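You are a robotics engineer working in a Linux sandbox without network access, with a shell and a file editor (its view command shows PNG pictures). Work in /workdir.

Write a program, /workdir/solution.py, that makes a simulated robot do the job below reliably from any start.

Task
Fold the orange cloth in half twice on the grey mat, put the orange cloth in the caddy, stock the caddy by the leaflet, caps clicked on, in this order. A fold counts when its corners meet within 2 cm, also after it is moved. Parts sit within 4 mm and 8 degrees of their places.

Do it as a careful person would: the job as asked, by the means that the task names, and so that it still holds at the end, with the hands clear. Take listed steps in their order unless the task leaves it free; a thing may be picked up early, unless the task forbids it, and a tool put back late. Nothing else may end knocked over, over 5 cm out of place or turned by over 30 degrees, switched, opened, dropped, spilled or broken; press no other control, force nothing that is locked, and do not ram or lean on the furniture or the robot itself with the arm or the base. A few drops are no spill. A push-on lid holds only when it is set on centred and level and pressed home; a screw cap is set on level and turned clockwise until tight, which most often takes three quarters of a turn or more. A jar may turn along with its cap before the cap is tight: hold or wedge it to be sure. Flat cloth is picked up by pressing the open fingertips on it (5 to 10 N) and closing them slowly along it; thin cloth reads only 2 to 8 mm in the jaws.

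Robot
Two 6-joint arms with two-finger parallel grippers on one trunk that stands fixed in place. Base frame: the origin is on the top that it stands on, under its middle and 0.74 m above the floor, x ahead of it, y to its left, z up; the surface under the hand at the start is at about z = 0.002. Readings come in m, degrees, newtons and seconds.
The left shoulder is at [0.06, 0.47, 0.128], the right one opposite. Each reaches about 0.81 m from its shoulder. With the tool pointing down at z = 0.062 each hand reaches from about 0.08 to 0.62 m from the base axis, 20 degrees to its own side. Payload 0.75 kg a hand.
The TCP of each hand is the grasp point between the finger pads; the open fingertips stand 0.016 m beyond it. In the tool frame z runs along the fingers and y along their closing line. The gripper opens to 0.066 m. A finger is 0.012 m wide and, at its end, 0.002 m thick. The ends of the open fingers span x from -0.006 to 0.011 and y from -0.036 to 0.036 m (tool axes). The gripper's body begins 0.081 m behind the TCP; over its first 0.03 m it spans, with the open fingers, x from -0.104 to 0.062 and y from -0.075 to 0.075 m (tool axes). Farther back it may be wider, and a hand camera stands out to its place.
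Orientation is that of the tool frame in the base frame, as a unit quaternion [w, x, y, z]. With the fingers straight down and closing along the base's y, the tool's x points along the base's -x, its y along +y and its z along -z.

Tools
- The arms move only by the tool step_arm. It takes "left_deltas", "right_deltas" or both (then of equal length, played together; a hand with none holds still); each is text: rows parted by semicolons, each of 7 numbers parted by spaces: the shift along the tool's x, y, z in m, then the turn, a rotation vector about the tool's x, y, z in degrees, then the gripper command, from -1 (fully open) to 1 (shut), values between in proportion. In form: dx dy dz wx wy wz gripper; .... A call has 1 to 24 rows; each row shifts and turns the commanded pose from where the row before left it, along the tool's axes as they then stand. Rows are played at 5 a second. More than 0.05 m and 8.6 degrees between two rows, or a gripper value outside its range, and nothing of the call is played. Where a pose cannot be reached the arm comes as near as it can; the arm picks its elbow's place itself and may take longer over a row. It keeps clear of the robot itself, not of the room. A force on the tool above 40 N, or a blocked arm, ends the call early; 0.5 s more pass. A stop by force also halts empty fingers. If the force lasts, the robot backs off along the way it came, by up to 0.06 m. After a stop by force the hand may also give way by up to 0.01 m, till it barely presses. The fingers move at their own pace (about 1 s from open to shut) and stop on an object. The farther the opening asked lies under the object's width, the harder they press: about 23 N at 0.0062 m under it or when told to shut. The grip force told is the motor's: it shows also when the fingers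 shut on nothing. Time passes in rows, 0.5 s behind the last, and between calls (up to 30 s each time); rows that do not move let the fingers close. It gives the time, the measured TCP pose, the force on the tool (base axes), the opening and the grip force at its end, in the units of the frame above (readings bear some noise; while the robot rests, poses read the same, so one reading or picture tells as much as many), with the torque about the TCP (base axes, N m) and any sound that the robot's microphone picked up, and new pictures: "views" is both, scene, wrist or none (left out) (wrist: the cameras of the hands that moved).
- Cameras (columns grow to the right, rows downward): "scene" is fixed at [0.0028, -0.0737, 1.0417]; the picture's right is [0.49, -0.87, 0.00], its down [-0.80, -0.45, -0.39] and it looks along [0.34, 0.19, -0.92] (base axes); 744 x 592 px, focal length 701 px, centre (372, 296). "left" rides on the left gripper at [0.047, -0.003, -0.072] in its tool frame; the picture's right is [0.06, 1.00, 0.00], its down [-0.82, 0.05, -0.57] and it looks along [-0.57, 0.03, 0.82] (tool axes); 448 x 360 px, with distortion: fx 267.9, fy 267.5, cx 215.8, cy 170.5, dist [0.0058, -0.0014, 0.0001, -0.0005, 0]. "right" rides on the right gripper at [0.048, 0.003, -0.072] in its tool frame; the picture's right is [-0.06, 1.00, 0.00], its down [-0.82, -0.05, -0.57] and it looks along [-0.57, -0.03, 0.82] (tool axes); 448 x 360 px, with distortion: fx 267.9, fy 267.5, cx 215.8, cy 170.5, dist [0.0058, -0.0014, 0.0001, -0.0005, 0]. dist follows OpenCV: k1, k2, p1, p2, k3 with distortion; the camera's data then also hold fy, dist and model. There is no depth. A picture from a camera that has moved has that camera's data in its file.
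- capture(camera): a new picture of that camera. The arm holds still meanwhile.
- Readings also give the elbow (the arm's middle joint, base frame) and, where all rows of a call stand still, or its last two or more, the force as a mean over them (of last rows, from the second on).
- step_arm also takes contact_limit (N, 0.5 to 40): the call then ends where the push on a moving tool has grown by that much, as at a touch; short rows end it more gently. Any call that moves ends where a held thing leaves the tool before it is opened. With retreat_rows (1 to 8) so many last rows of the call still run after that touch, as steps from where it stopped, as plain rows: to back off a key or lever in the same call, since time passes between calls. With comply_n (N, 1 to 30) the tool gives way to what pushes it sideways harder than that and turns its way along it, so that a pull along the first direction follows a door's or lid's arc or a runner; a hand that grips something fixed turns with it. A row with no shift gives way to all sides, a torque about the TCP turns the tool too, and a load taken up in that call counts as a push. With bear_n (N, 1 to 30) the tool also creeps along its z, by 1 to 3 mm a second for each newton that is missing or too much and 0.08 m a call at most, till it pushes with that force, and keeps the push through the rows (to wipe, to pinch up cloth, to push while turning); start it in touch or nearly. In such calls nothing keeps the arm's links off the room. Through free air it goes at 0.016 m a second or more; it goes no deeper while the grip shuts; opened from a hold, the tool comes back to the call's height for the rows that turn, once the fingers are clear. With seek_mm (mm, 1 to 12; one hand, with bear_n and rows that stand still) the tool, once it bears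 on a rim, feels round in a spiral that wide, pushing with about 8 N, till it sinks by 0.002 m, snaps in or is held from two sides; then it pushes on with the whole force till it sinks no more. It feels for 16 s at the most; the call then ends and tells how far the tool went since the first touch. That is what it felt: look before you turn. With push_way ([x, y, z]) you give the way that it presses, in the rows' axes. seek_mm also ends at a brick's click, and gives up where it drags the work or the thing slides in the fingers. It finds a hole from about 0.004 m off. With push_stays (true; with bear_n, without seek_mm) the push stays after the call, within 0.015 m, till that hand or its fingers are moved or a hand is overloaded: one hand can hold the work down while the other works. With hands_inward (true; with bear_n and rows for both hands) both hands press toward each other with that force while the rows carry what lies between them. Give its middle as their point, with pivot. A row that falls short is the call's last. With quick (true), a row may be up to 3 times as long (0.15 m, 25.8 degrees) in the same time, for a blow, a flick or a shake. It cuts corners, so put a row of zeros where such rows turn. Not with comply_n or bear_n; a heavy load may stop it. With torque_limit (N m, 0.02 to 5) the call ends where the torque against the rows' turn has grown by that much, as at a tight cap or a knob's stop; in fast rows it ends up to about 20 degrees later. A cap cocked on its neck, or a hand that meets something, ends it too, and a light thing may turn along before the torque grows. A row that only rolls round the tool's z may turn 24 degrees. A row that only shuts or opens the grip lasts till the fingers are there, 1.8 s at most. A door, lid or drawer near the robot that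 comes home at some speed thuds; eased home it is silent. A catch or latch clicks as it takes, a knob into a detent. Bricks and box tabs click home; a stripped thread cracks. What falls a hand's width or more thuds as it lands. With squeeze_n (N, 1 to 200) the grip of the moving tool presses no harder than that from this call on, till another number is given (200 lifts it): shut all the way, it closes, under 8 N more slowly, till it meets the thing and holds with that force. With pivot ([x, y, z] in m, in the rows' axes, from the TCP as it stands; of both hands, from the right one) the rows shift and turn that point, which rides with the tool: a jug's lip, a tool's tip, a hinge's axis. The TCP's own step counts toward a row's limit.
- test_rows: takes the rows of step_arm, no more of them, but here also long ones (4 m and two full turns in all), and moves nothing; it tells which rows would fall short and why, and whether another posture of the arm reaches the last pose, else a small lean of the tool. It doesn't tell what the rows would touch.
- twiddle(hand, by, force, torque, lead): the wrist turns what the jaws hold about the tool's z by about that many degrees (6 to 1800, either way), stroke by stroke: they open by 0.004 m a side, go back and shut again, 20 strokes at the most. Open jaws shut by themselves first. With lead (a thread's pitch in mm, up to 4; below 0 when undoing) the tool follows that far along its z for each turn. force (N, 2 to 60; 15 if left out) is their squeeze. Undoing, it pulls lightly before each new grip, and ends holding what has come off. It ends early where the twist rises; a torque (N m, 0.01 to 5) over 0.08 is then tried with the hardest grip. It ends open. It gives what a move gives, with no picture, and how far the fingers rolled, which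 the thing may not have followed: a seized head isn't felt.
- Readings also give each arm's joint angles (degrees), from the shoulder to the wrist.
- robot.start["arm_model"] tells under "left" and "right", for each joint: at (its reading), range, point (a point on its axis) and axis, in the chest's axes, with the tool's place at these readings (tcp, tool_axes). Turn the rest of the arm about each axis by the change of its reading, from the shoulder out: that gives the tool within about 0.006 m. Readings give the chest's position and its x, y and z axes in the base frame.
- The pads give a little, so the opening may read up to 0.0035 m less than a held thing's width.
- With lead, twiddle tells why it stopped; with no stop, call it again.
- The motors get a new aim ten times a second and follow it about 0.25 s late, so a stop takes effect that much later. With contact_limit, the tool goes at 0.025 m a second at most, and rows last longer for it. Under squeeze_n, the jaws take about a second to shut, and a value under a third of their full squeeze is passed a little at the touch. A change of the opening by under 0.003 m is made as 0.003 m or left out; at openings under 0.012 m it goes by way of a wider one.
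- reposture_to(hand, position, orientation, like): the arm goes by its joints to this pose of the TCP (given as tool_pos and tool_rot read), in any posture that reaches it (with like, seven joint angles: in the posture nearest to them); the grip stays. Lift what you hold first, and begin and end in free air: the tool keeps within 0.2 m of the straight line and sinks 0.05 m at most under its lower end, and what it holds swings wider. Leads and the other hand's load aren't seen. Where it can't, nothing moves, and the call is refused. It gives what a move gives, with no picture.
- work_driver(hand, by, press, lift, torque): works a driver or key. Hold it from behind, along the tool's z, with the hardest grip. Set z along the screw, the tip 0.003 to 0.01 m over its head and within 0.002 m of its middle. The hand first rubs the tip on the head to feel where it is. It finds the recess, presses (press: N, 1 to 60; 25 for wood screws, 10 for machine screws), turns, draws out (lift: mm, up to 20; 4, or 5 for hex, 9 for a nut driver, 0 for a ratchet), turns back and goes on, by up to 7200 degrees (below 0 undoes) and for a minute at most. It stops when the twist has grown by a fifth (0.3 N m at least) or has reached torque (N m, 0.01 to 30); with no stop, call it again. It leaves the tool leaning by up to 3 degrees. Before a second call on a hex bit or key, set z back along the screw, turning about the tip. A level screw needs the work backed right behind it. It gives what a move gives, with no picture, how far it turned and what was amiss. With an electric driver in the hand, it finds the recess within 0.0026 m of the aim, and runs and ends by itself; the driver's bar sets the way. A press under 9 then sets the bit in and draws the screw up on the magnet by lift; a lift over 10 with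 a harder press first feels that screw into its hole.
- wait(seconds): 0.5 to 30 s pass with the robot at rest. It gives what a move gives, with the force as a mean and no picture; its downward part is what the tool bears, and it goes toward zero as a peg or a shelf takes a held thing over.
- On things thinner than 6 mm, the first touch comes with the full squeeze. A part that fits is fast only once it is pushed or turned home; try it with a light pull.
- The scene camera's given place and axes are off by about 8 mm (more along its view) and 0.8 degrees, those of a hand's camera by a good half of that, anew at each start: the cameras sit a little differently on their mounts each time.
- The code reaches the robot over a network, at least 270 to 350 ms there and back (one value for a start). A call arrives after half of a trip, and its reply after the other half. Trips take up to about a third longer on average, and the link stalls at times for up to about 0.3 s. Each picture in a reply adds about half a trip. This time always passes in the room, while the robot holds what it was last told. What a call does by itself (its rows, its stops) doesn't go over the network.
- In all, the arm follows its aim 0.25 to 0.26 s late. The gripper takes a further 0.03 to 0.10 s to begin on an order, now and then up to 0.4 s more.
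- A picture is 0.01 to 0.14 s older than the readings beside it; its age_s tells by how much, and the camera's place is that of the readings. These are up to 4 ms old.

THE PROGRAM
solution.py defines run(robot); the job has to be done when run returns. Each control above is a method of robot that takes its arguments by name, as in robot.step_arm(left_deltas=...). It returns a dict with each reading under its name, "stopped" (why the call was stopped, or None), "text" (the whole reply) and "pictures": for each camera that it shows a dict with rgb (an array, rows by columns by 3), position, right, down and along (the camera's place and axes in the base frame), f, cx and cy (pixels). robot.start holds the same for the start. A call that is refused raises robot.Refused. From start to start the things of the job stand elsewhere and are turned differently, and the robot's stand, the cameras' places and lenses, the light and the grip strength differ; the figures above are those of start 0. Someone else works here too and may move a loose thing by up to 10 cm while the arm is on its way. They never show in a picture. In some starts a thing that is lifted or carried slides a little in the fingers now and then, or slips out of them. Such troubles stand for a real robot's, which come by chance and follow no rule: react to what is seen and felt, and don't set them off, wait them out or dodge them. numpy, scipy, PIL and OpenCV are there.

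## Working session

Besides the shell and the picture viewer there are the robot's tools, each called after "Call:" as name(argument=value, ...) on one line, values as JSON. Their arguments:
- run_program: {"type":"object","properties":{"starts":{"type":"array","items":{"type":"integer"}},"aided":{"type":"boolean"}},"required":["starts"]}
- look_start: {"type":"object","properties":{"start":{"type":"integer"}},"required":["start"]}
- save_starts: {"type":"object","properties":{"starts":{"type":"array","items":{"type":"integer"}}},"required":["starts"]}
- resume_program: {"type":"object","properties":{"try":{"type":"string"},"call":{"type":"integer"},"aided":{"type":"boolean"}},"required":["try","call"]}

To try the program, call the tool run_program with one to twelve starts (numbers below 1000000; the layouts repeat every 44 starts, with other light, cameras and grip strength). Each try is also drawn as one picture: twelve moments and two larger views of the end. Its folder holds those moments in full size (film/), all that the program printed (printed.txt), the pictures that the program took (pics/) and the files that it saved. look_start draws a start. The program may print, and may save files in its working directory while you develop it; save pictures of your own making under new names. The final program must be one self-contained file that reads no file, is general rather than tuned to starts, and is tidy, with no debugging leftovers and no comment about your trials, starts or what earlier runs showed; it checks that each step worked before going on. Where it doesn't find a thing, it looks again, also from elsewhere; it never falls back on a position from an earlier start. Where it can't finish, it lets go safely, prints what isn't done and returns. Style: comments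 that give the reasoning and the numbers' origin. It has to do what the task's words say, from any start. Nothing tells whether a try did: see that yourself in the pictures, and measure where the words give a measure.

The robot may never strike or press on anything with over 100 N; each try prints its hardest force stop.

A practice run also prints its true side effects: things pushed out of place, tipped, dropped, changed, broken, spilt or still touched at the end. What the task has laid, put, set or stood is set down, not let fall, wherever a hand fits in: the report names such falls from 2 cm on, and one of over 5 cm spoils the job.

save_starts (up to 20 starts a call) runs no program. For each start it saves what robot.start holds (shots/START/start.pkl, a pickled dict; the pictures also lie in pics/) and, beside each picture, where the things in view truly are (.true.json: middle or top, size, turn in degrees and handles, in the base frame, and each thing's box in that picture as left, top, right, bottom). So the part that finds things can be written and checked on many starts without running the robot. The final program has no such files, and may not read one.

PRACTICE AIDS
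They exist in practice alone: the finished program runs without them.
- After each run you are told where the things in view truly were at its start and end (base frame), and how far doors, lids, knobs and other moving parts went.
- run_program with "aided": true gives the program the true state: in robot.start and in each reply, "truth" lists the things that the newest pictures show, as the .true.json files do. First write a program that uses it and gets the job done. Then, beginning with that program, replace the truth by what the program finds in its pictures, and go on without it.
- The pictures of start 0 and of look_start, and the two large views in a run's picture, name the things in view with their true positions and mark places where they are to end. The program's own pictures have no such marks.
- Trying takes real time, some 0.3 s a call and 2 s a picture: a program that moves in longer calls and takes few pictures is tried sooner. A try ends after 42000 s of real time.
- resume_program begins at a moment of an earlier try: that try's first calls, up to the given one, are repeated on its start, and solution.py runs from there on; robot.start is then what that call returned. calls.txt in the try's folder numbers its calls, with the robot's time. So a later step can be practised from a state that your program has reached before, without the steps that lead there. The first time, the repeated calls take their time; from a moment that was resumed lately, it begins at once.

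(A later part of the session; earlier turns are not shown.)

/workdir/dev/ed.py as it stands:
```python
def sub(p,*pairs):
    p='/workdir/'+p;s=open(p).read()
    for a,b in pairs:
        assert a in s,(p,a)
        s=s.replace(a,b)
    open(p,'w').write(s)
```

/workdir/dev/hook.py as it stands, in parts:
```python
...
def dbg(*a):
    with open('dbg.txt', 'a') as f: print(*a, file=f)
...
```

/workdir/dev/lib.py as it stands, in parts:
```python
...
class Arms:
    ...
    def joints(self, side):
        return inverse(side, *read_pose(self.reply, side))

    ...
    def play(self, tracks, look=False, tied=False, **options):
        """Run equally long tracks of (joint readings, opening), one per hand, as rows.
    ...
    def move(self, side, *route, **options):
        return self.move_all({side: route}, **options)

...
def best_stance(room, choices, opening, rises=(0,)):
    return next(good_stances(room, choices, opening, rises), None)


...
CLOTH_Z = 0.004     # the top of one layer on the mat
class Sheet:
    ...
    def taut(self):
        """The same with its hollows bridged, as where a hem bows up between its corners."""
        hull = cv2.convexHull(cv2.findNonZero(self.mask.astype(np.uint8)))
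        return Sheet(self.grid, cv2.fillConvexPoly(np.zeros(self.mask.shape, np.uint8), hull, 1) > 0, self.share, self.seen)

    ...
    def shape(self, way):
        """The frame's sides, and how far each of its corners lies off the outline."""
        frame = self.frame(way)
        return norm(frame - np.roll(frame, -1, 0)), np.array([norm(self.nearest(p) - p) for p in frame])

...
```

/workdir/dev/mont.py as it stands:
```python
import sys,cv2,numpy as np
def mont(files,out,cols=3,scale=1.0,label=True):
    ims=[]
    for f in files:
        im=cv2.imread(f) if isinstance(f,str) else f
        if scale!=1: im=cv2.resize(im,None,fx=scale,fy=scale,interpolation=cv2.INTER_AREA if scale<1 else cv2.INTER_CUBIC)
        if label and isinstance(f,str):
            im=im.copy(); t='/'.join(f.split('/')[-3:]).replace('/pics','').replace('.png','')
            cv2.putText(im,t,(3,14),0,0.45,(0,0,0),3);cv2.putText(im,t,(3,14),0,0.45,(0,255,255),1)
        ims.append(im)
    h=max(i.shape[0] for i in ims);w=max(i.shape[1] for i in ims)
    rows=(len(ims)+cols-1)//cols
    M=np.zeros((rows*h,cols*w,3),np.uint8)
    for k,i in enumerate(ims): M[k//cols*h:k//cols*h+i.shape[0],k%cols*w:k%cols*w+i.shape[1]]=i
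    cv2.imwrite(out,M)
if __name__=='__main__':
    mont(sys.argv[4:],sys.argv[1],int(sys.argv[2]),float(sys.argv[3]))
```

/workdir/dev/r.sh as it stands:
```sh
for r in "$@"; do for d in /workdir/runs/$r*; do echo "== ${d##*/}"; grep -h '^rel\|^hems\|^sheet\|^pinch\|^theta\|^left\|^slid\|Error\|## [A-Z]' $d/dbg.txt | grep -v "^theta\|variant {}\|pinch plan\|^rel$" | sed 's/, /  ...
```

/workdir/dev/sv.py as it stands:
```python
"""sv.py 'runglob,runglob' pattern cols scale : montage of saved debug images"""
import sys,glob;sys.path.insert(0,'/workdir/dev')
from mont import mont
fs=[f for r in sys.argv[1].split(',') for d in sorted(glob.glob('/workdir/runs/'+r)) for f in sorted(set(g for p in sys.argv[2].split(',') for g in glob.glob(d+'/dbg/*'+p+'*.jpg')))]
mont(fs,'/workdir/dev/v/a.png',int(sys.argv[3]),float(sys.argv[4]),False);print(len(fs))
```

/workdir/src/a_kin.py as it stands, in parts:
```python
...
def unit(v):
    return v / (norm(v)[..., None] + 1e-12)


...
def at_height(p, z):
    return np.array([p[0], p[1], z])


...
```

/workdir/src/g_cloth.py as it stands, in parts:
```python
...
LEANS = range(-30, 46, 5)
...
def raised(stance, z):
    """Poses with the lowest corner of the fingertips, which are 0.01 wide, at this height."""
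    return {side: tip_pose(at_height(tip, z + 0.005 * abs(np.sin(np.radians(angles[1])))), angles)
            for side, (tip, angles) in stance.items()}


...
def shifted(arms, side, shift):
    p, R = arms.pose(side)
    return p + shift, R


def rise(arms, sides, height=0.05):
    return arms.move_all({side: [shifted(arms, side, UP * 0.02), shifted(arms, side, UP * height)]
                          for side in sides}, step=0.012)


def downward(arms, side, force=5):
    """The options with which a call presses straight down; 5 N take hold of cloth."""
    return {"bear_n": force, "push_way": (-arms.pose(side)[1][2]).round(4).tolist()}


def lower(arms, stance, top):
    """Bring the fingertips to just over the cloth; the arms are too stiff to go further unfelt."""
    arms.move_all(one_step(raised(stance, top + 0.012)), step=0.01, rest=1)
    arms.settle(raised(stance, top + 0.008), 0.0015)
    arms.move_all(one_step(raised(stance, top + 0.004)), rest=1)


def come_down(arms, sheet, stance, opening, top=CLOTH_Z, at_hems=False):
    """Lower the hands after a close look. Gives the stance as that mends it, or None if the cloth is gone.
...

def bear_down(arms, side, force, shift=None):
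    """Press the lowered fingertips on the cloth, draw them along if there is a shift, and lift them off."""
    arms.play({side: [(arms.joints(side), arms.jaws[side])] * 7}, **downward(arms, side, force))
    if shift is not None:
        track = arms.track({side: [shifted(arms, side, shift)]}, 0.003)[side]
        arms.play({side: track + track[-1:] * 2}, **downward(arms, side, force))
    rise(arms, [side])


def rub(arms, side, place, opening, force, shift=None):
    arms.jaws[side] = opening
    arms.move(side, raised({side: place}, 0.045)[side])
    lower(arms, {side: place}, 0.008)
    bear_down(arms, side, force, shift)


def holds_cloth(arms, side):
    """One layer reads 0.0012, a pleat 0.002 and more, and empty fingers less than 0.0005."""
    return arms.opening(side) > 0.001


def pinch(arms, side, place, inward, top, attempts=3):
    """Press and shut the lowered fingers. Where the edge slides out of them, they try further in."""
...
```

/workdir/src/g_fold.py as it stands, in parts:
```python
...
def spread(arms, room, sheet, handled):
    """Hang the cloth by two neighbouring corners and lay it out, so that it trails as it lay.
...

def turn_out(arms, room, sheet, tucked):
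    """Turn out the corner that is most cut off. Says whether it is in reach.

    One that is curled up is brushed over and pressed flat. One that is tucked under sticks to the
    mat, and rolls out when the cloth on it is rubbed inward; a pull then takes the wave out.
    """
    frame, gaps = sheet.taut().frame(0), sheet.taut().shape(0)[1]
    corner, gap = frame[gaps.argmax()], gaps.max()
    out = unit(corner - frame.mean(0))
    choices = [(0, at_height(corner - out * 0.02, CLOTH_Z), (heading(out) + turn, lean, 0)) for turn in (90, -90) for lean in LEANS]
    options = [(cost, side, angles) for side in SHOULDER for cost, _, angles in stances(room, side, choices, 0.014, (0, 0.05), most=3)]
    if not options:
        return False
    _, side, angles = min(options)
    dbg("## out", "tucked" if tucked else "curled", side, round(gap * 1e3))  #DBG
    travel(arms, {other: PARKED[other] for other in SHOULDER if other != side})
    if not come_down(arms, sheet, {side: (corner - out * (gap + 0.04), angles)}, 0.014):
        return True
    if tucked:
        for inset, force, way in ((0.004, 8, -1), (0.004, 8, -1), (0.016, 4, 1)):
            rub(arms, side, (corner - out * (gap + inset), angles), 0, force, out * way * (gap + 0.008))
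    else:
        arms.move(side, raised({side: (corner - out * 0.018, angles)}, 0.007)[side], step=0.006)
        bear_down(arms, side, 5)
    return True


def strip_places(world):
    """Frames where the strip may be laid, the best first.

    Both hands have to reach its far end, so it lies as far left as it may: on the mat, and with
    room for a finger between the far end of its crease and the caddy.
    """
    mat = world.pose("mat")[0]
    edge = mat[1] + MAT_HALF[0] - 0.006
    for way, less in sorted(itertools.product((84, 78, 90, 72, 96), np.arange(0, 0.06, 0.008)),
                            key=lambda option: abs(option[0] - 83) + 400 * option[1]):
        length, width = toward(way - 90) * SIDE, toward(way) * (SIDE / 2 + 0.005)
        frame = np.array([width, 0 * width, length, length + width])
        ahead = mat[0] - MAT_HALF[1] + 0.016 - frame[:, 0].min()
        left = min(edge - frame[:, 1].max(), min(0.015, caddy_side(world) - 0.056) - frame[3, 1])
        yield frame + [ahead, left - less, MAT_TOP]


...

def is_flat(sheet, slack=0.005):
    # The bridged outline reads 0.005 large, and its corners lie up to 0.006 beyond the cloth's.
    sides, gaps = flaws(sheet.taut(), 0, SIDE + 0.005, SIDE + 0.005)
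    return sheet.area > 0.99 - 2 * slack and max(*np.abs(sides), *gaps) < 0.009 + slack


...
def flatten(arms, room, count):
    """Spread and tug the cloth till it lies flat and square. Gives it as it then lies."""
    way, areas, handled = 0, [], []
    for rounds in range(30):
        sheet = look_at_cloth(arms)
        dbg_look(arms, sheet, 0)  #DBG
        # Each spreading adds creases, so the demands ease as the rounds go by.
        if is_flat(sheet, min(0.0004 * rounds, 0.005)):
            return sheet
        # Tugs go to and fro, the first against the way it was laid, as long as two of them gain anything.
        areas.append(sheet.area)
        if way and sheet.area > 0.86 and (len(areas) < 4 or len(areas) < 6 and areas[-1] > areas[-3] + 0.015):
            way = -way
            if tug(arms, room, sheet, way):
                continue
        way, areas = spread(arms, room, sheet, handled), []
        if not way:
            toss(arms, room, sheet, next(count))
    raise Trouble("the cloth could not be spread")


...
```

```bash
cd /workdir; for r in 139 140 141; do grep -h '^cloth\|^sheet\|^## out\|GONE' runs/${r}_*/dbg.txt | sed 's/ sides.*//; s/unseen.*//' | cut -c1-120; echo; done; python dev/sv.py '139*,140*,141*' S_ 5 .5
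```

```text
cloth [[217, -253, 24], [482, -250, 6], [471, 24, 7], [197, 4, 3]] 0.97 0.024
sheet laid 1.007 [279, 280, 271, 281] [1, 11, 3, 1]  
## out curled left 14
cloth [[213, -248, 24], [477, -247, 5], [465, 28, 7], [200, -1, 3]] 0.98 0.024
sheet laid 1.012 [281, 281, 269, 281] [1, 10, 4, 2]  
## out tucked left 14
cloth [[209, -245, 24], [474, -245, 5], [462, 30, 7], [205, -6, 3]] 0.97 0.024
sheet laid 1.009 [281, 280, 270, 281] [0, 13, 4, 2]  
## out tucked left 17
cloth [[209, -245, 24], [474, -245, 5], [462, 30, 7], [219, -16, 18]] 0.96 0.024
sheet laid 0.995 [280, 279, 271, 281] [0, 34, 4, 2]  
## out tucked left 36
cloth [[209, -245, 24], [474, -245, 5], [462, 30, 7], [243, -40, 18]] 0.92 0.027
sheet laid 0.955 [281, 276, 272, 282] [0, 57, 4, 2]  

cloth [[192, -243, 5], [429, -248, 3], [497, 6, 5], [221, 34, 3]] 0.99 0.017
sheet laid 1.008 [280, 281, 275, 281] [1, 0, 0, 23]  
## out curled right 25
cloth [[192, -243, 5], [429, -246, 5], [498, 4, 5], [221, 34, 3]] 0.99 0.011
sheet laid 1.009 [280, 280, 275, 281] [1, 1, 1, 22]  
## out tucked right 24
cloth [[192, -243, 5], [424, -230, 22], [498, 4, 5], [221, 34, 3]] 0.97 0.025
sheet laid 0.989 [280, 281, 276, 279] [1, 0, 0, 47]  
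## out tucked right 44
cloth [[192, -243, 5], [400, -201, 23], [498, 4, 4], [221, 34, 3]] 0.92 0.026
sheet laid 0.939 [281, 282, 270, 275] [2, 1, 1, 66]  
## out tucked right 58
cloth [[247, -274, 3], [451, -279, 9], [549, -74, 5], [276, -39, 3]] 0.82 0.032
sheet laid 0.839 [280, 237, 260, 257] [6, 2, 3, 50]  

cloth [[219, 28, 6], [496, 3, 7], [462, -260, 3], [204, -234, 18]] 1.0 0.018
sheet laid 1.019 [283, 280, 279, 279] [3, 0, 8, 8]  
## out curled right 9
cloth [[219, 28, 6], [496, 3, 7], [462, -260, 3], [201, -241, 17]] 1.0 0.017
sheet laid 1.023 [282, 281, 279, 279] [2, 1, 4, 7]  

12
```

View /workdir/dev/v/a.png

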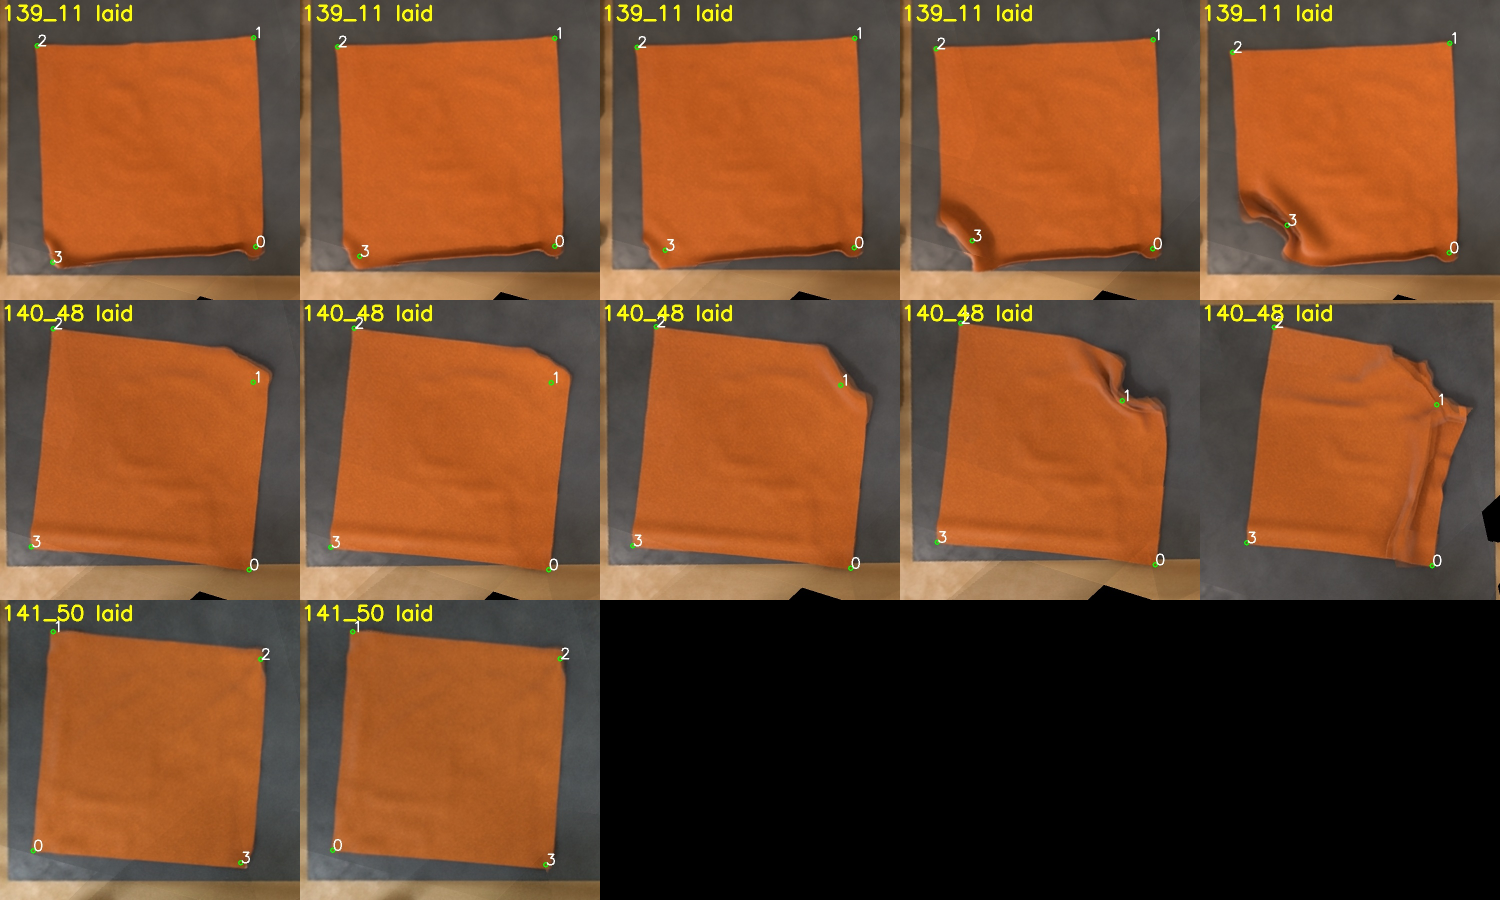

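```bash
cd /workdir && python - <<'E'
import sys,re;sys.path.insert(0,'dev')
from ed import sub
s=open('src/g_fold.py').read()
a=s.index('def turn_out(');b=s.index('def strip_places(')
s=s[:a]+'''def untuck(arms, room, sheet):
    """Roll out a small corner that stays tucked under: it sticks to the mat when the cloth on it is rubbed inward.

    Gives the way that it was rubbed, as spread() does, so that the next tug takes the wave out.
    """
    frame, gaps = sheet.taut().frame(0), sheet.taut().shape(0)[1]
    corner = frame[gaps.argmax()]
    inward = unit(frame.mean(0) - corner)
    tip = at_height(corner + inward * (gaps.max() + 0.007), CLOTH_Z)
    stance = best_stance(room, {"right": [(0, tip, (yaw, lean, 0)) for yaw in range(0, 360, 20) for lean in LEANS]}, 0, (0, 0.05))
    dbg("## untuck", round(gaps.max() * 1e3), bool(stance))  #DBG
    if stance and come_down(arms, sheet, stance, 0):
        for force in (5, 8):
            rub(arms, "right", stance["right"], 0, force, inward * 0.025)
    return np.sign(inward[0])


'''+s[b:]
open('src/g_fold.py','w').write(s)
sub('src/g_fold.py',('''def is_flat(sheet, slack=0.005):''','''def is_flat(sheet, slack=0.005, nick=0.0):'''),
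('max(*np.abs(sides), *gaps) < 0.009 + slack','max(*np.abs(sides), *gaps - nick) < 0.009 + slack'),
('''    way, areas, handled = 0, [], []
''','''    way, areas, handled, nicked = 0, [], [], itertools.cycle((False, True))
'''),
('''        way, areas = spread(arms, room, sheet, handled), []
''','''        # A cut corner mostly comes out with one more spreading.
        stubborn = is_flat(sheet, nick=0.008) and next(nicked)
        way, areas = untuck(arms, room, sheet) if stubborn else spread(arms, room, sheet, handled), []
'''))
s=open('src/g_cloth.py').read()
a=s.index('def bear_down(');b=s.index('def holds_cloth(')
s=s[:a]+'''def rub(arms, side, place, opening, force, shift=None):
    """Press the fingertips on the cloth, draw them along if there is a shift, and lift them off."""
    arms.jaws[side] = opening
    arms.move(side, raised({side: place}, 0.045)[side])
    lower(arms, {side: place}, 0.008)
    arms.play({side: [(arms.joints(side), opening)] * 7}, **downward(arms, side, force))
    if shift is not None:
        track = arms.track({side: [shifted(arms, side, shift)]}, 0.003)[side]
        arms.play({side: track + track[-1:] * 2}, **downward(arms, side, force))
    rise(arms, [side])


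'''+s[b:]
open('src/g_cloth.py','w').write(s)
E
sed -n 1,171p src/a_kin.py | grep -n '^def \|^[A-Z_]* =' | cut -c1-150; sed -n '/^def tool_rot/,/^$/p;/^def reachable/,/^$/p' src/a_kin.py; sed -n 44,90p dev/hook.py | cut -c1-260; cat dev/x15.py | head -20
```

```text
22:UP = np.array([0.0, 0.0, 1.0])
23:FINGERS_DOWN = np.diag([-1.0, 1.0, -1.0])
27:SHOULDER = {"left": np.array([0.06, 0.47, 0.128]), "right": np.array([0.06, -0.47, 0.128])}
28:UPPER_ARM = np.array([0.0595, 0.0, 0.3])
29:FOREARM = 0.3
30:WRIST_TO_TCP = 0.2
31:JOINT_RANGE = np.array([[-175, 175], [-104, 70], [2, 178], [-175, 175], [-105, 126], [-175, 175]])
35:FULL_OPENING = 0.066
36:TIP = np.array([0.0023, 0.0, 0.016])
37:CAMERA_AT = np.array([0.047, 0.0, -0.072])
38:CAMERA_LOOKS = np.array([-0.573, 0.0, 0.819])
41:def rot_y(angle):
46:def rot_z(angle):
51:def rot(vector):
56:def rotvec(matrix):
60:def norm(v):
64:def unit(v):
68:def heading(v):
72:def toward(angle):
77:def wrap(angle, period=360):
81:def at_height(p, z):
85:def tool_rot(yaw, lean=0.0, bank=0.0):
94:def forward(side, q):
109:def inverse(side, p, R):
124:def reachable(side, p, R, margin=6):
132:def jacobian(side, q):
138:def gravity_torque(side, q):
151:def between(side, start, end, fractions):
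158:def swing_and_roll(side, start, end):
167:def looking_at(target, yaw, lean, height):
def tool_rot(yaw, lean=0.0, bank=0.0):
    """Fingers down with the camera looking along yaw; lean swings the tips forward along yaw.

def reachable(side, p, R, margin=6):
    """The margin covers the joints' zero errors. A nearly straight elbow or wrist is shunned,
    since there small steps of the tool ask for large turns of the joints."""
    q = inverse(side, p, R)
    inside = np.all(q > JOINT_RANGE[:, 0] + margin) and np.all(q < JOINT_RANGE[:, 1] - margin)
    return bool(inside and q[2] > 28 + margin and q[4] > 15 and abs(q[3]) < 100)

    d, f, w, a, extra = best; dbg('resumed', f, d); OFF[0] = int(f[:-4].split('_')[-1])
    world = World(); vars(world).update(w); arms = Arms(robot, world); vars(arms).update({k: v for k, v in a.items() if k not in ('told', 'lead')})
    return arms, extra
def dbg_begin(robot):
    got = dbg_resume(robot)
    if got: return got[0]
    arms = Arms(robot, World()); survey(arms); w = arms.world
    for s in SHOULDER: dbg(s, np.round(w.arm(s), 1))
    for t, n in (('mat', 'grey mat'), ('caddy', 'teal cleaning caddy')): dbg(t, w.pose(t)[0], heading(w.pose(t)[1][:, 0]), dbg_truth(n))
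    dbg_save('survey', arms); return arms
def dev_run(robot, main):
    try: main(Rec(robot))
    except Exception: dbg(traceback.format_exc()); print(traceback.format_exc().split("\n")[-2][-120:])
    finally:
        for _, r in LOG:
            if 'pictures' in r: r['pictures'] = {c: {**P, 'rgb': None, 'png': cv2.imencode('.png', P['rgb'])[1]} for c, P in r['pictures'].items()}
        pickle.dump(LOG, open('log.pkl', 'wb'))
LIKE = []
def dbg_like(*a): LIKE.append(a)
SH=dict(zip(['bottle','blower','tube','pot','blue cap','black cap','lid'],['white spray bottle','red air blower','yellow swab tube','green putty pot','blue bottle cap','black tube cap','green pot lid']))
def dbg_name(): return os.getcwd().split('/')[-1].replace('start','')
def dbg_part(v,poses,tag):
    if not LOG:return
    im=cv2.resize(np.ascontiguousarray(v.rgb[...,::-1]),None,fx=2,fy=2,interpolation=cv2.INTER_CUBIC)
    P=[PARTS[n].outline(v,p)[0] for n,p in poses]+[v.world.point('caddy',e.at) for e in(CADDY_EDGES,RIM_EDGES)];P=np.vstack(P)
    for p in v.pixels(P)[v.depth(P)>.02]:cv2.circle(im,tuple(np.clip((p+.5)*2-.5,-1e4,1e4).round().astype(int).tolist()),2,(255,0,255),-1)
    cv2.putText(im,dbg_name()+' %d '%(len(LOG)-1)+tag,(3,40),0,1.4,(0,255,255),3);dbg_img('P_'+tag.replace(' ',''),im)
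def dbg_lost(arms,name,load):
    dbg('## LOST',name,'held' if load else 'pick',arms.reply['stopped'])
    if 'truth' in LOG[0][1]:arms.robot.capture(camera='scene');dbg(dbg_truth(SH[name]))
def dbg_result(arms,room,name):
    if 'truth' not in LOG[0][1]:return
    arms.robot.capture(camera='left');t=dbg_truth(SH[name]);c=dbg_truth('teal cleaning caddy');own=(np.array(t['centre'])-c['centre'])@rot_z(c['yaw'])
    dbg('## RESULT',name,((np.r_[own[:2],t['foot_top_z'][0]]-room.stocked[name])*1e3).round(1),t['tilt'],'caddy',c['centre'][:2],c['yaw'])
def dbg_held(arms,load,own=None):
    v=arms.view('left');dbg_part(v,[(load.name,load.pose(v.tool))],'held '+load.name)
    if 'truth' not in LOG[0][1]:return
    t=dbg_truth(SH[load.name]);c=dbg_truth('teal cleaning caddy');f=load.pose(arms.pose('left'))[0]
    tp=arms.world.point('caddy',(at_height(np.array(t['centre'])-c['centre'],0))@rot_z(c['yaw']))
    d=(at_height(tp,t['foot_top_z'][0])-f)@arms.pose('left')[1]
    dbg('true',(d*1e3).round(1),t['tilt'],'' if own is None else ('off',((tp-arms.world.point('caddy',own))@arms.pose('left')[1]*1e3)[:2].round(1).tolist()))
def dbg_at(arms,load,aim,f=''):
    dbg("at",f,((load.pose(arms.pose(HAND))[0]-aim)@arms.pose(HAND)[1]*[1e3,1e3,-1e3]).round(1),arms.reply["left_contact_force"][2],(arms.reply["stopped"] or "")[:12],arms.snaps)
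HEMS=[]
def dbg_hem(e,d):HEMS.append((e,d))
VIEWS=[[]];CORN=[None]
def dbg_views(v):VIEWS[0]=v
def main(robot):
    arms,e=dbg_resume(robot);room=Room(arms.world);room.feet,room.stocked=e['feet'],e['stocked']
    global LEAFLET
    LEAFLET=[l for l in LEAFLET if l[0] not in room.stocked]
    stock(arms,room)
```

```bash
cd /workdir && wc -l src/*.py && cat dev/build.py && cat dev/hook.py
```

```text
   171 src/a_kin.py
   487 src/b_view.py
   215 src/c_arm.py
   168 src/d_room.py
   185 src/e_find.py
   171 src/f_sheet.py
   220 src/g_cloth.py
   445 src/g_fold.py
   326 src/h_stock.py
    26 src/i_run.py
  2414 total
"""build.py dev [experiment.py] | final | lib"""
import sys,glob,re
parts=[open(f).read().rstrip('\n')+'\n' for f in sorted(glob.glob('/workdir/src/*.py'))]
src='\n\n'.join(parts)
if sys.argv[1]=='final':
    src='\n'.join(l for l in src.split('\n') if not l.rstrip().endswith('#DBG'))
    assert 'dbg' not in src.lower()
    open('/workdir/solution.py','w').write(src)
else:
    src=src.replace('def run(robot):','def main(robot):')+'\n\n'+open('/workdir/dev/hook.py').read()
    open('/workdir/dev/lib.py','w').write(src)
    if sys.argv[1]=='dev':
        if len(sys.argv)>2:src+='\n\n'+open(sys.argv[2]).read()
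        src+='\n\ndef run(robot):\n    dev_run(robot, main)\n'
        open('/workdir/solution.py','w').write(src)
compile(src,'s','exec')
# ---- dev only ----
import pickle, os, sys, time, traceback
np.set_printoptions(precision=4, suppress=True, linewidth=220)
LOG = []; TAG = ['']; OFF = [0]
def dbg(*a):
    with open('dbg.txt', 'a') as f: print(*a, file=f)
def dbg_tag(t): TAG[0] = t; dbg('##', t)
def dbg_img(name, im):
    os.makedirs('dbg', exist_ok=True); cv2.imwrite('dbg/%03d_%s.jpg' % (len(LOG) - 1, name), im)
def dbg_move(arms, tracks, options):
    r = arms.reply; LOG[-1][1]['_state'] = arms.world.state.copy()
    extra = [l for l in r['text'].split('\n') if not l.startswith(('left_', 'right_', 'chest', 'left joints', 'right joints', 'time_s', 'truth', 'stops so far'))]
    g=hands_gap({s:arms.pose(s) for s in SHOULDER})
    if g<.012:dbg('## GAP %.0f'%(g*1e3))
    for s in tracks:
        dbg('%3d %4.0f' % (len(LOG) - 1, r['time_s']), s[0], 'n%d' % len(tracks[s]), np.round(arms.tip(s), 4), 'e', np.round(difference(arms.pose(s), arms.world.tool_pose(s, tracks[s][-1][0])), 1), 'F', r[s + '_contact_force'], 'op', r[s + '_opening'], r[s + '_grasp_force'], options or '', str(extra)[:300] if extra else '')
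def dbg_truth(name):
    for _, r in LOG[::-1]:
        for t in r.get('truth', []):
            if t['name'] == name: return t
class Rec:
    def __init__(s, robot):
        s.r = robot; s.start = robot.start; s.Refused = robot.Refused; LOG.append(('start', dict(robot.start)))
    def __getattr__(s, name):
        def f(**k):
            r = getattr(s.r, name)(**k); d = dict(r); d['_call'] = (name, k); LOG.append((TAG[0], d)); return r
        return f
def dbg_key(r): return tuple(np.round(np.r_[r['time_s'], r['left_tool_pos'], r['right_tool_pos']], 4).tolist())
def dbg_save(name, arms, **extra):
    """state for resuming at the present call"""
    a = {k: v for k, v in vars(arms).items() if k not in ('robot', 'world', 'reply')}
    pickle.dump((dbg_key(arms.reply), dict(vars(arms.world)), a, extra), open('state_%s_%d.pkl' % (name, OFF[0] + len(LOG) - 1), 'wb'))
    dbg('saved', name, OFF[0] + len(LOG) - 1, arms.reply['time_s'])
def dbg_resume(robot):
    """arms, extra for a resumed try, or None"""
    import glob
    if robot.start['time_s'] == 0: return None
    key = np.array(dbg_key(robot.start)); best = None
    for f in glob.glob('/workdir/runs/*/state_*.pkl'):
        try: k, w, a, extra = pickle.load(open(f, 'rb'))
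        except Exception: continue
        d = np.abs(np.array(k) - key) @ np.r_[0.001, np.ones(6)]
        if best is None or d < best[0]: best = d, f, w, a, extra
    d, f, w, a, extra = best; dbg('resumed', f, d); OFF[0] = int(f[:-4].split('_')[-1])
    world = World(); vars(world).update(w); arms = Arms(robot, world); vars(arms).update({k: v for k, v in a.items() if k not in ('told', 'lead')})
    return arms, extra
def dbg_begin(robot):
    got = dbg_resume(robot)
    if got: return got[0]
    arms = Arms(robot, World()); survey(arms); w = arms.world
    for s in SHOULDER: dbg(s, np.round(w.arm(s), 1))
    for t, n in (('mat', 'grey mat'), ('caddy', 'teal cleaning caddy')): dbg(t, w.pose(t)[0], heading(w.pose(t)[1][:, 0]), dbg_truth(n))
    dbg_save('survey', arms); return arms
def dev_run(robot, main):
    try: main(Rec(robot))
    except Exception: dbg(traceback.format_exc()); print(traceback.format_exc().split("\n")[-2][-120:])
    finally:
        for _, r in LOG:
            if 'pictures' in r: r['pictures'] = {c: {**P, 'rgb': None, 'png': cv2.imencode('.png', P['rgb'])[1]} for c, P in r['pictures'].items()}
        pickle.dump(LOG, open('log.pkl', 'wb'))
LIKE = []
def dbg_like(*a): LIKE.append(a)
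SH=dict(zip(['bottle','blower','tube','pot','blue cap','black cap','lid'],['white spray bottle','red air blower','yellow swab tube','green putty pot','blue bottle cap','black tube cap','green pot lid']))
def dbg_name(): return os.getcwd().split('/')[-1].replace('start','')
def dbg_part(v,poses,tag):
    if not LOG:return
    im=cv2.resize(np.ascontiguousarray(v.rgb[...,::-1]),None,fx=2,fy=2,interpolation=cv2.INTER_CUBIC)
    P=[PARTS[n].outline(v,p)[0] for n,p in poses]+[v.world.point('caddy',e.at) for e in(CADDY_EDGES,RIM_EDGES)];P=np.vstack(P)
    for p in v.pixels(P)[v.depth(P)>.02]:cv2.circle(im,tuple(np.clip((p+.5)*2-.5,-1e4,1e4).round().astype(int).tolist()),2,(255,0,255),-1)
    cv2.putText(im,dbg_name()+' %d '%(len(LOG)-1)+tag,(3,40),0,1.4,(0,255,255),3);dbg_img('P_'+tag.replace(' ',''),im)
def dbg_lost(arms,name,load):
    dbg('## LOST',name,'held' if load else 'pick',arms.reply['stopped'])
    if 'truth' in LOG[0][1]:arms.robot.capture(camera='scene');dbg(dbg_truth(SH[name]))
def dbg_result(arms,room,name):
    if 'truth' not in LOG[0][1]:return
    arms.robot.capture(camera='left');t=dbg_truth(SH[name]);c=dbg_truth('teal cleaning caddy');own=(np.array(t['centre'])-c['centre'])@rot_z(c['yaw'])
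    dbg('## RESULT',name,((np.r_[own[:2],t['foot_top_z'][0]]-room.stocked[name])*1e3).round(1),t['tilt'],'caddy',c['centre'][:2],c['yaw'])
def dbg_held(arms,load,own=None):
    v=arms.view('left');dbg_part(v,[(load.name,load.pose(v.tool))],'held '+load.name)
    if 'truth' not in LOG[0][1]:return
    t=dbg_truth(SH[load.name]);c=dbg_truth('teal cleaning caddy');f=load.pose(arms.pose('left'))[0]
    tp=arms.world.point('caddy',(at_height(np.array(t['centre'])-c['centre'],0))@rot_z(c['yaw']))
    d=(at_height(tp,t['foot_top_z'][0])-f)@arms.pose('left')[1]
    dbg('true',(d*1e3).round(1),t['tilt'],'' if own is None else ('off',((tp-arms.world.point('caddy',own))@arms.pose('left')[1]*1e3)[:2].round(1).tolist()))
def dbg_at(arms,load,aim,f=''):
    dbg("at",f,((load.pose(arms.pose(HAND))[0]-aim)@arms.pose(HAND)[1]*[1e3,1e3,-1e3]).round(1),arms.reply["left_contact_force"][2],(arms.reply["stopped"] or "")[:12],arms.snaps)
HEMS=[]
def dbg_hem(e,d):HEMS.append((e,d))
VIEWS=[[]];CORN=[None]
def dbg_views(v):VIEWS[0]=v
def dbg_shift(arms):
    t=dbg_truth('grey mat');p,R=arms.world.pose('mat');A=rot_z(wrap(heading(R[:,0])-90,180))
    return lambda q:at_height(p+A@(np.array(q)-t['top']),q[2])
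def dbg_corners(arms):
    t=dbg_truth('orange cloth')
    if not t:return np.zeros((0,3))
    f=dbg_shift(arms);c=CORN[0]=np.array([f(q) for q in t['own_corners']])
    dbg('cloth',(c*1e3).round().astype(int).tolist(),t['lies_open'],t['top_z'],'sides',(norm(c-np.roll(c,1,0))*1e3).round().astype(int),'diag',(norm(c[:2]-c[2:])*1e3).round().astype(int))
    return c
def dbg_pair(d,corners,way=0):
    c=CORN[0];f=lambda p:'?' if c is None else (lambda d:str(d.argmin()) if d.min()<.012 else '%d~'%d.argmin() if d.min()<.03 else 'x')(norm(c[:,:2]-p[:2]))
    dbg('## pair','%d%s'%(d,'b' if way<0 else 'f'),'-'.join(f(v[0]) for v in corners.values()))
def dbg_plan(x):dbg('plan',[{s[0]:np.round(np.r_[st[s][0][:2]*1e3,wrap(st[s][1][0]),st[s][1][1:]]).astype(int).tolist() for s in st} if st else None for st in x])
def dbg_look(arms,sh,folds,way=None):
    tag=['heap' if len([1 for t,_ in LOG if t])==0 else 'laid','strip','packet','tray'][folds];dbg_tag(tag);c=dbg_corners(arms)
    sides,gaps=sh.shape([0,FOLD_WAY,FOLD_WAY,FOLD_WAY][folds]);m=''
    if len(c) and folds:
        D=norm(c[:,None]-c);m='MIS %d'%(1e3*(np.sort(D,1)[:,1].max() if folds==1 else D.max()))
    dbg('sheet %s %.3f'%(tag,sh.area),(sides*1e3).round().astype(int).tolist(),(gaps*1e3).round().astype(int).tolist(),m,'unseen',sh.unseen)
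    dbg_sheet(sh,c,tag,.19 if folds<2 else .12);dbg_save(tag,arms)
def dbg_sheet(sh,c,tag,half=.19):
    cell=half/300;u=np.arange(half,-half,-cell)[:600];m=sh.middle;X,Y=np.meshgrid(m[0]+u,m[1]+u,indexing='ij');P=np.stack([X,Y,X*0+.004],-1)
    acc=np.zeros((600,600,3));n=np.zeros((600,600,1))
    for v in VIEWS[0]:
        px=v.pixels(P).astype(np.float32);im=cv2.remap(np.ascontiguousarray(v.rgb[...,::-1]),px[...,0],px[...,1],cv2.INTER_CUBIC);s=v.sees(P)[...,None];acc+=im*s;n+=s
    im=(acc/np.maximum(n,1)).astype(np.uint8);f=lambda p:(int((m[1]+half-p[1])/cell),int((m[0]+half-p[0])/cell))
    for k,p in enumerate(c):cv2.circle(im,f(p),4,(0,255,0),2);cv2.putText(im,str(k),f(p),0,1,(255,255,255),2)
    cv2.putText(im,dbg_name()+' '+tag,(3,40),0,1.4,(0,255,255),3);dbg_img('S_'+tag,im)

FILM=[0]
def dbg_leg(arms,k):
    if not FILM[0]:return
    r=arms.robot.capture(camera='scene');P=r['pictures']['scene'];t=dbg_truth('orange cloth');c=np.array(t['own_corners']);D=norm(c[:,None]-c)
    m=np.array(t['centre'])-P['position'];u=int(P['cx']+P['f']*(m@P['right'])/(m@P['along']));v=int(P['cy']+P['f']*(m@P['down'])/(m@P['along']))
    im=np.pad(P['rgb'][...,::-1],((200,200),(200,200),(0,0)))[v+90:v+310,u+90:u+310];im=cv2.resize(np.ascontiguousarray(im),(600,600),interpolation=cv2.INTER_CUBIC)
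    cv2.putText(im,'leg%d %d'%(k,D.max()*1e3),(3,40),0,1.4,(0,255,255),3);dbg_img('S_leg',im);dbg('leg',k,(c*1e3).round().astype(int).tolist(),[(arms.tip(s)*1e3).round().astype(int).tolist() for s in SHOULDER])
def variant(V):
    """next variant of a batch of resumes"""
    try:k=int(open('/workdir/dev/count').read())
    except Exception:k=0
    open('/workdir/dev/count','w').write(str(k+1));dbg('pinch variant',V[k%len(V)]);return V[k%len(V)]

def dbg_snap(arms,name,side='right'):
    im=cv2.resize(np.ascontiguousarray(arms.view(side).rgb[0:300,70:370,::-1]),(600,600),interpolation=cv2.INTER_CUBIC);cv2.putText(im,dbg_name()+' '+name,(3,40),0,1.4,(0,255,255),3);dbg_img('T_'+name.replace(' ',''),im)
REL={}
def dbg_rel(arms,tag,inward=None):
    """corners as upper 1, lower 1, lower 2, upper 2: outward, along, up"""
    if 'truth' not in LOG[0][1]:return
    arms.robot.capture(camera='scene');c=np.array(dbg_truth('orange cloth')['own_corners'])
    if inward is not None:REL['u']=-toward(inward)
    u=REL['u'];v=np.cross(UP,u)
    if tag=='start':
        a=[k for k in range(4) if c[k]@v>c.mean(0)@v];pairs=[(k,[j for j in((k+1)%4,(k-1)%4) if j not in a][0]) for k in a];pairs.sort(key=lambda p:-c[list(p),2].sum()-.3*(c[list(p)]@u).sum())
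        REL['k']=[pairs[0][0],pairs[1][0],pairs[1][1],pairs[0][1]]
    c=c[REL['k']]
    if inward is not None:REL['o']=c[1:3].mean(0)
    o=REL['o'];dbg('rel',tag,(np.c_[(c-o)@u,(c-o)@v,c[:,2]]*1e3).round().astype(int).tolist())
def dbg_ends(arms,points,ways,tag):
    for p,way in zip(points,ways):
        R=tool_rot(way,0);cam=at_height(p,.13)-toward(way)*.045;pose=cam-R@[.047,0,-.072],R;arms.jaws['right']=FULL_OPENING
        if reachable('right',*pose):
            travel(arms,{'right':pose},look=True);dbg_snap(arms,tag);LOG[-1][1]['_end']=(tag,p,way)

def dbg_second(st,page):
    f=lambda R:'%d/%d'%(np.degrees(np.arcsin(R[0,2])),np.degrees(np.arcsin(R[1,2])))
    dbg('theta',st and [int(wrap(a)) for a in st['left'][1]],page and ' '.join(f(R) for _,R in page['left'])+' R '+f(page['right'][-1][1]))

MORE=[0]
def dbg_more(arms,tag,side='right'):
    if MORE[0]:
        if tag in('wall','o40','up'):dbg_rel(arms,tag)
        dbg_snap(arms,'m'+tag,side)
        if tag in('low','o40','up'):dbg_snap(arms,'m'+tag+'r','right')
def dbg_trail(arms):
    if not MORE[0]:return
    arms.robot.capture(camera='scene');c=np.array(dbg_truth('orange cloth')['own_corners']);d=arms.tip('left')-c.mean(0);h=heading(d)
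    c=c[REL['k']] if REL else c;f=(c[:2].mean(0)-c[2:].mean(0))@rot_z(h)
    dbg('pinch h%d m%d f%d,%d'%(h,1e3*norm(c[:,None]-c).max(),f[0]*1e3,f[1]*1e3))
```

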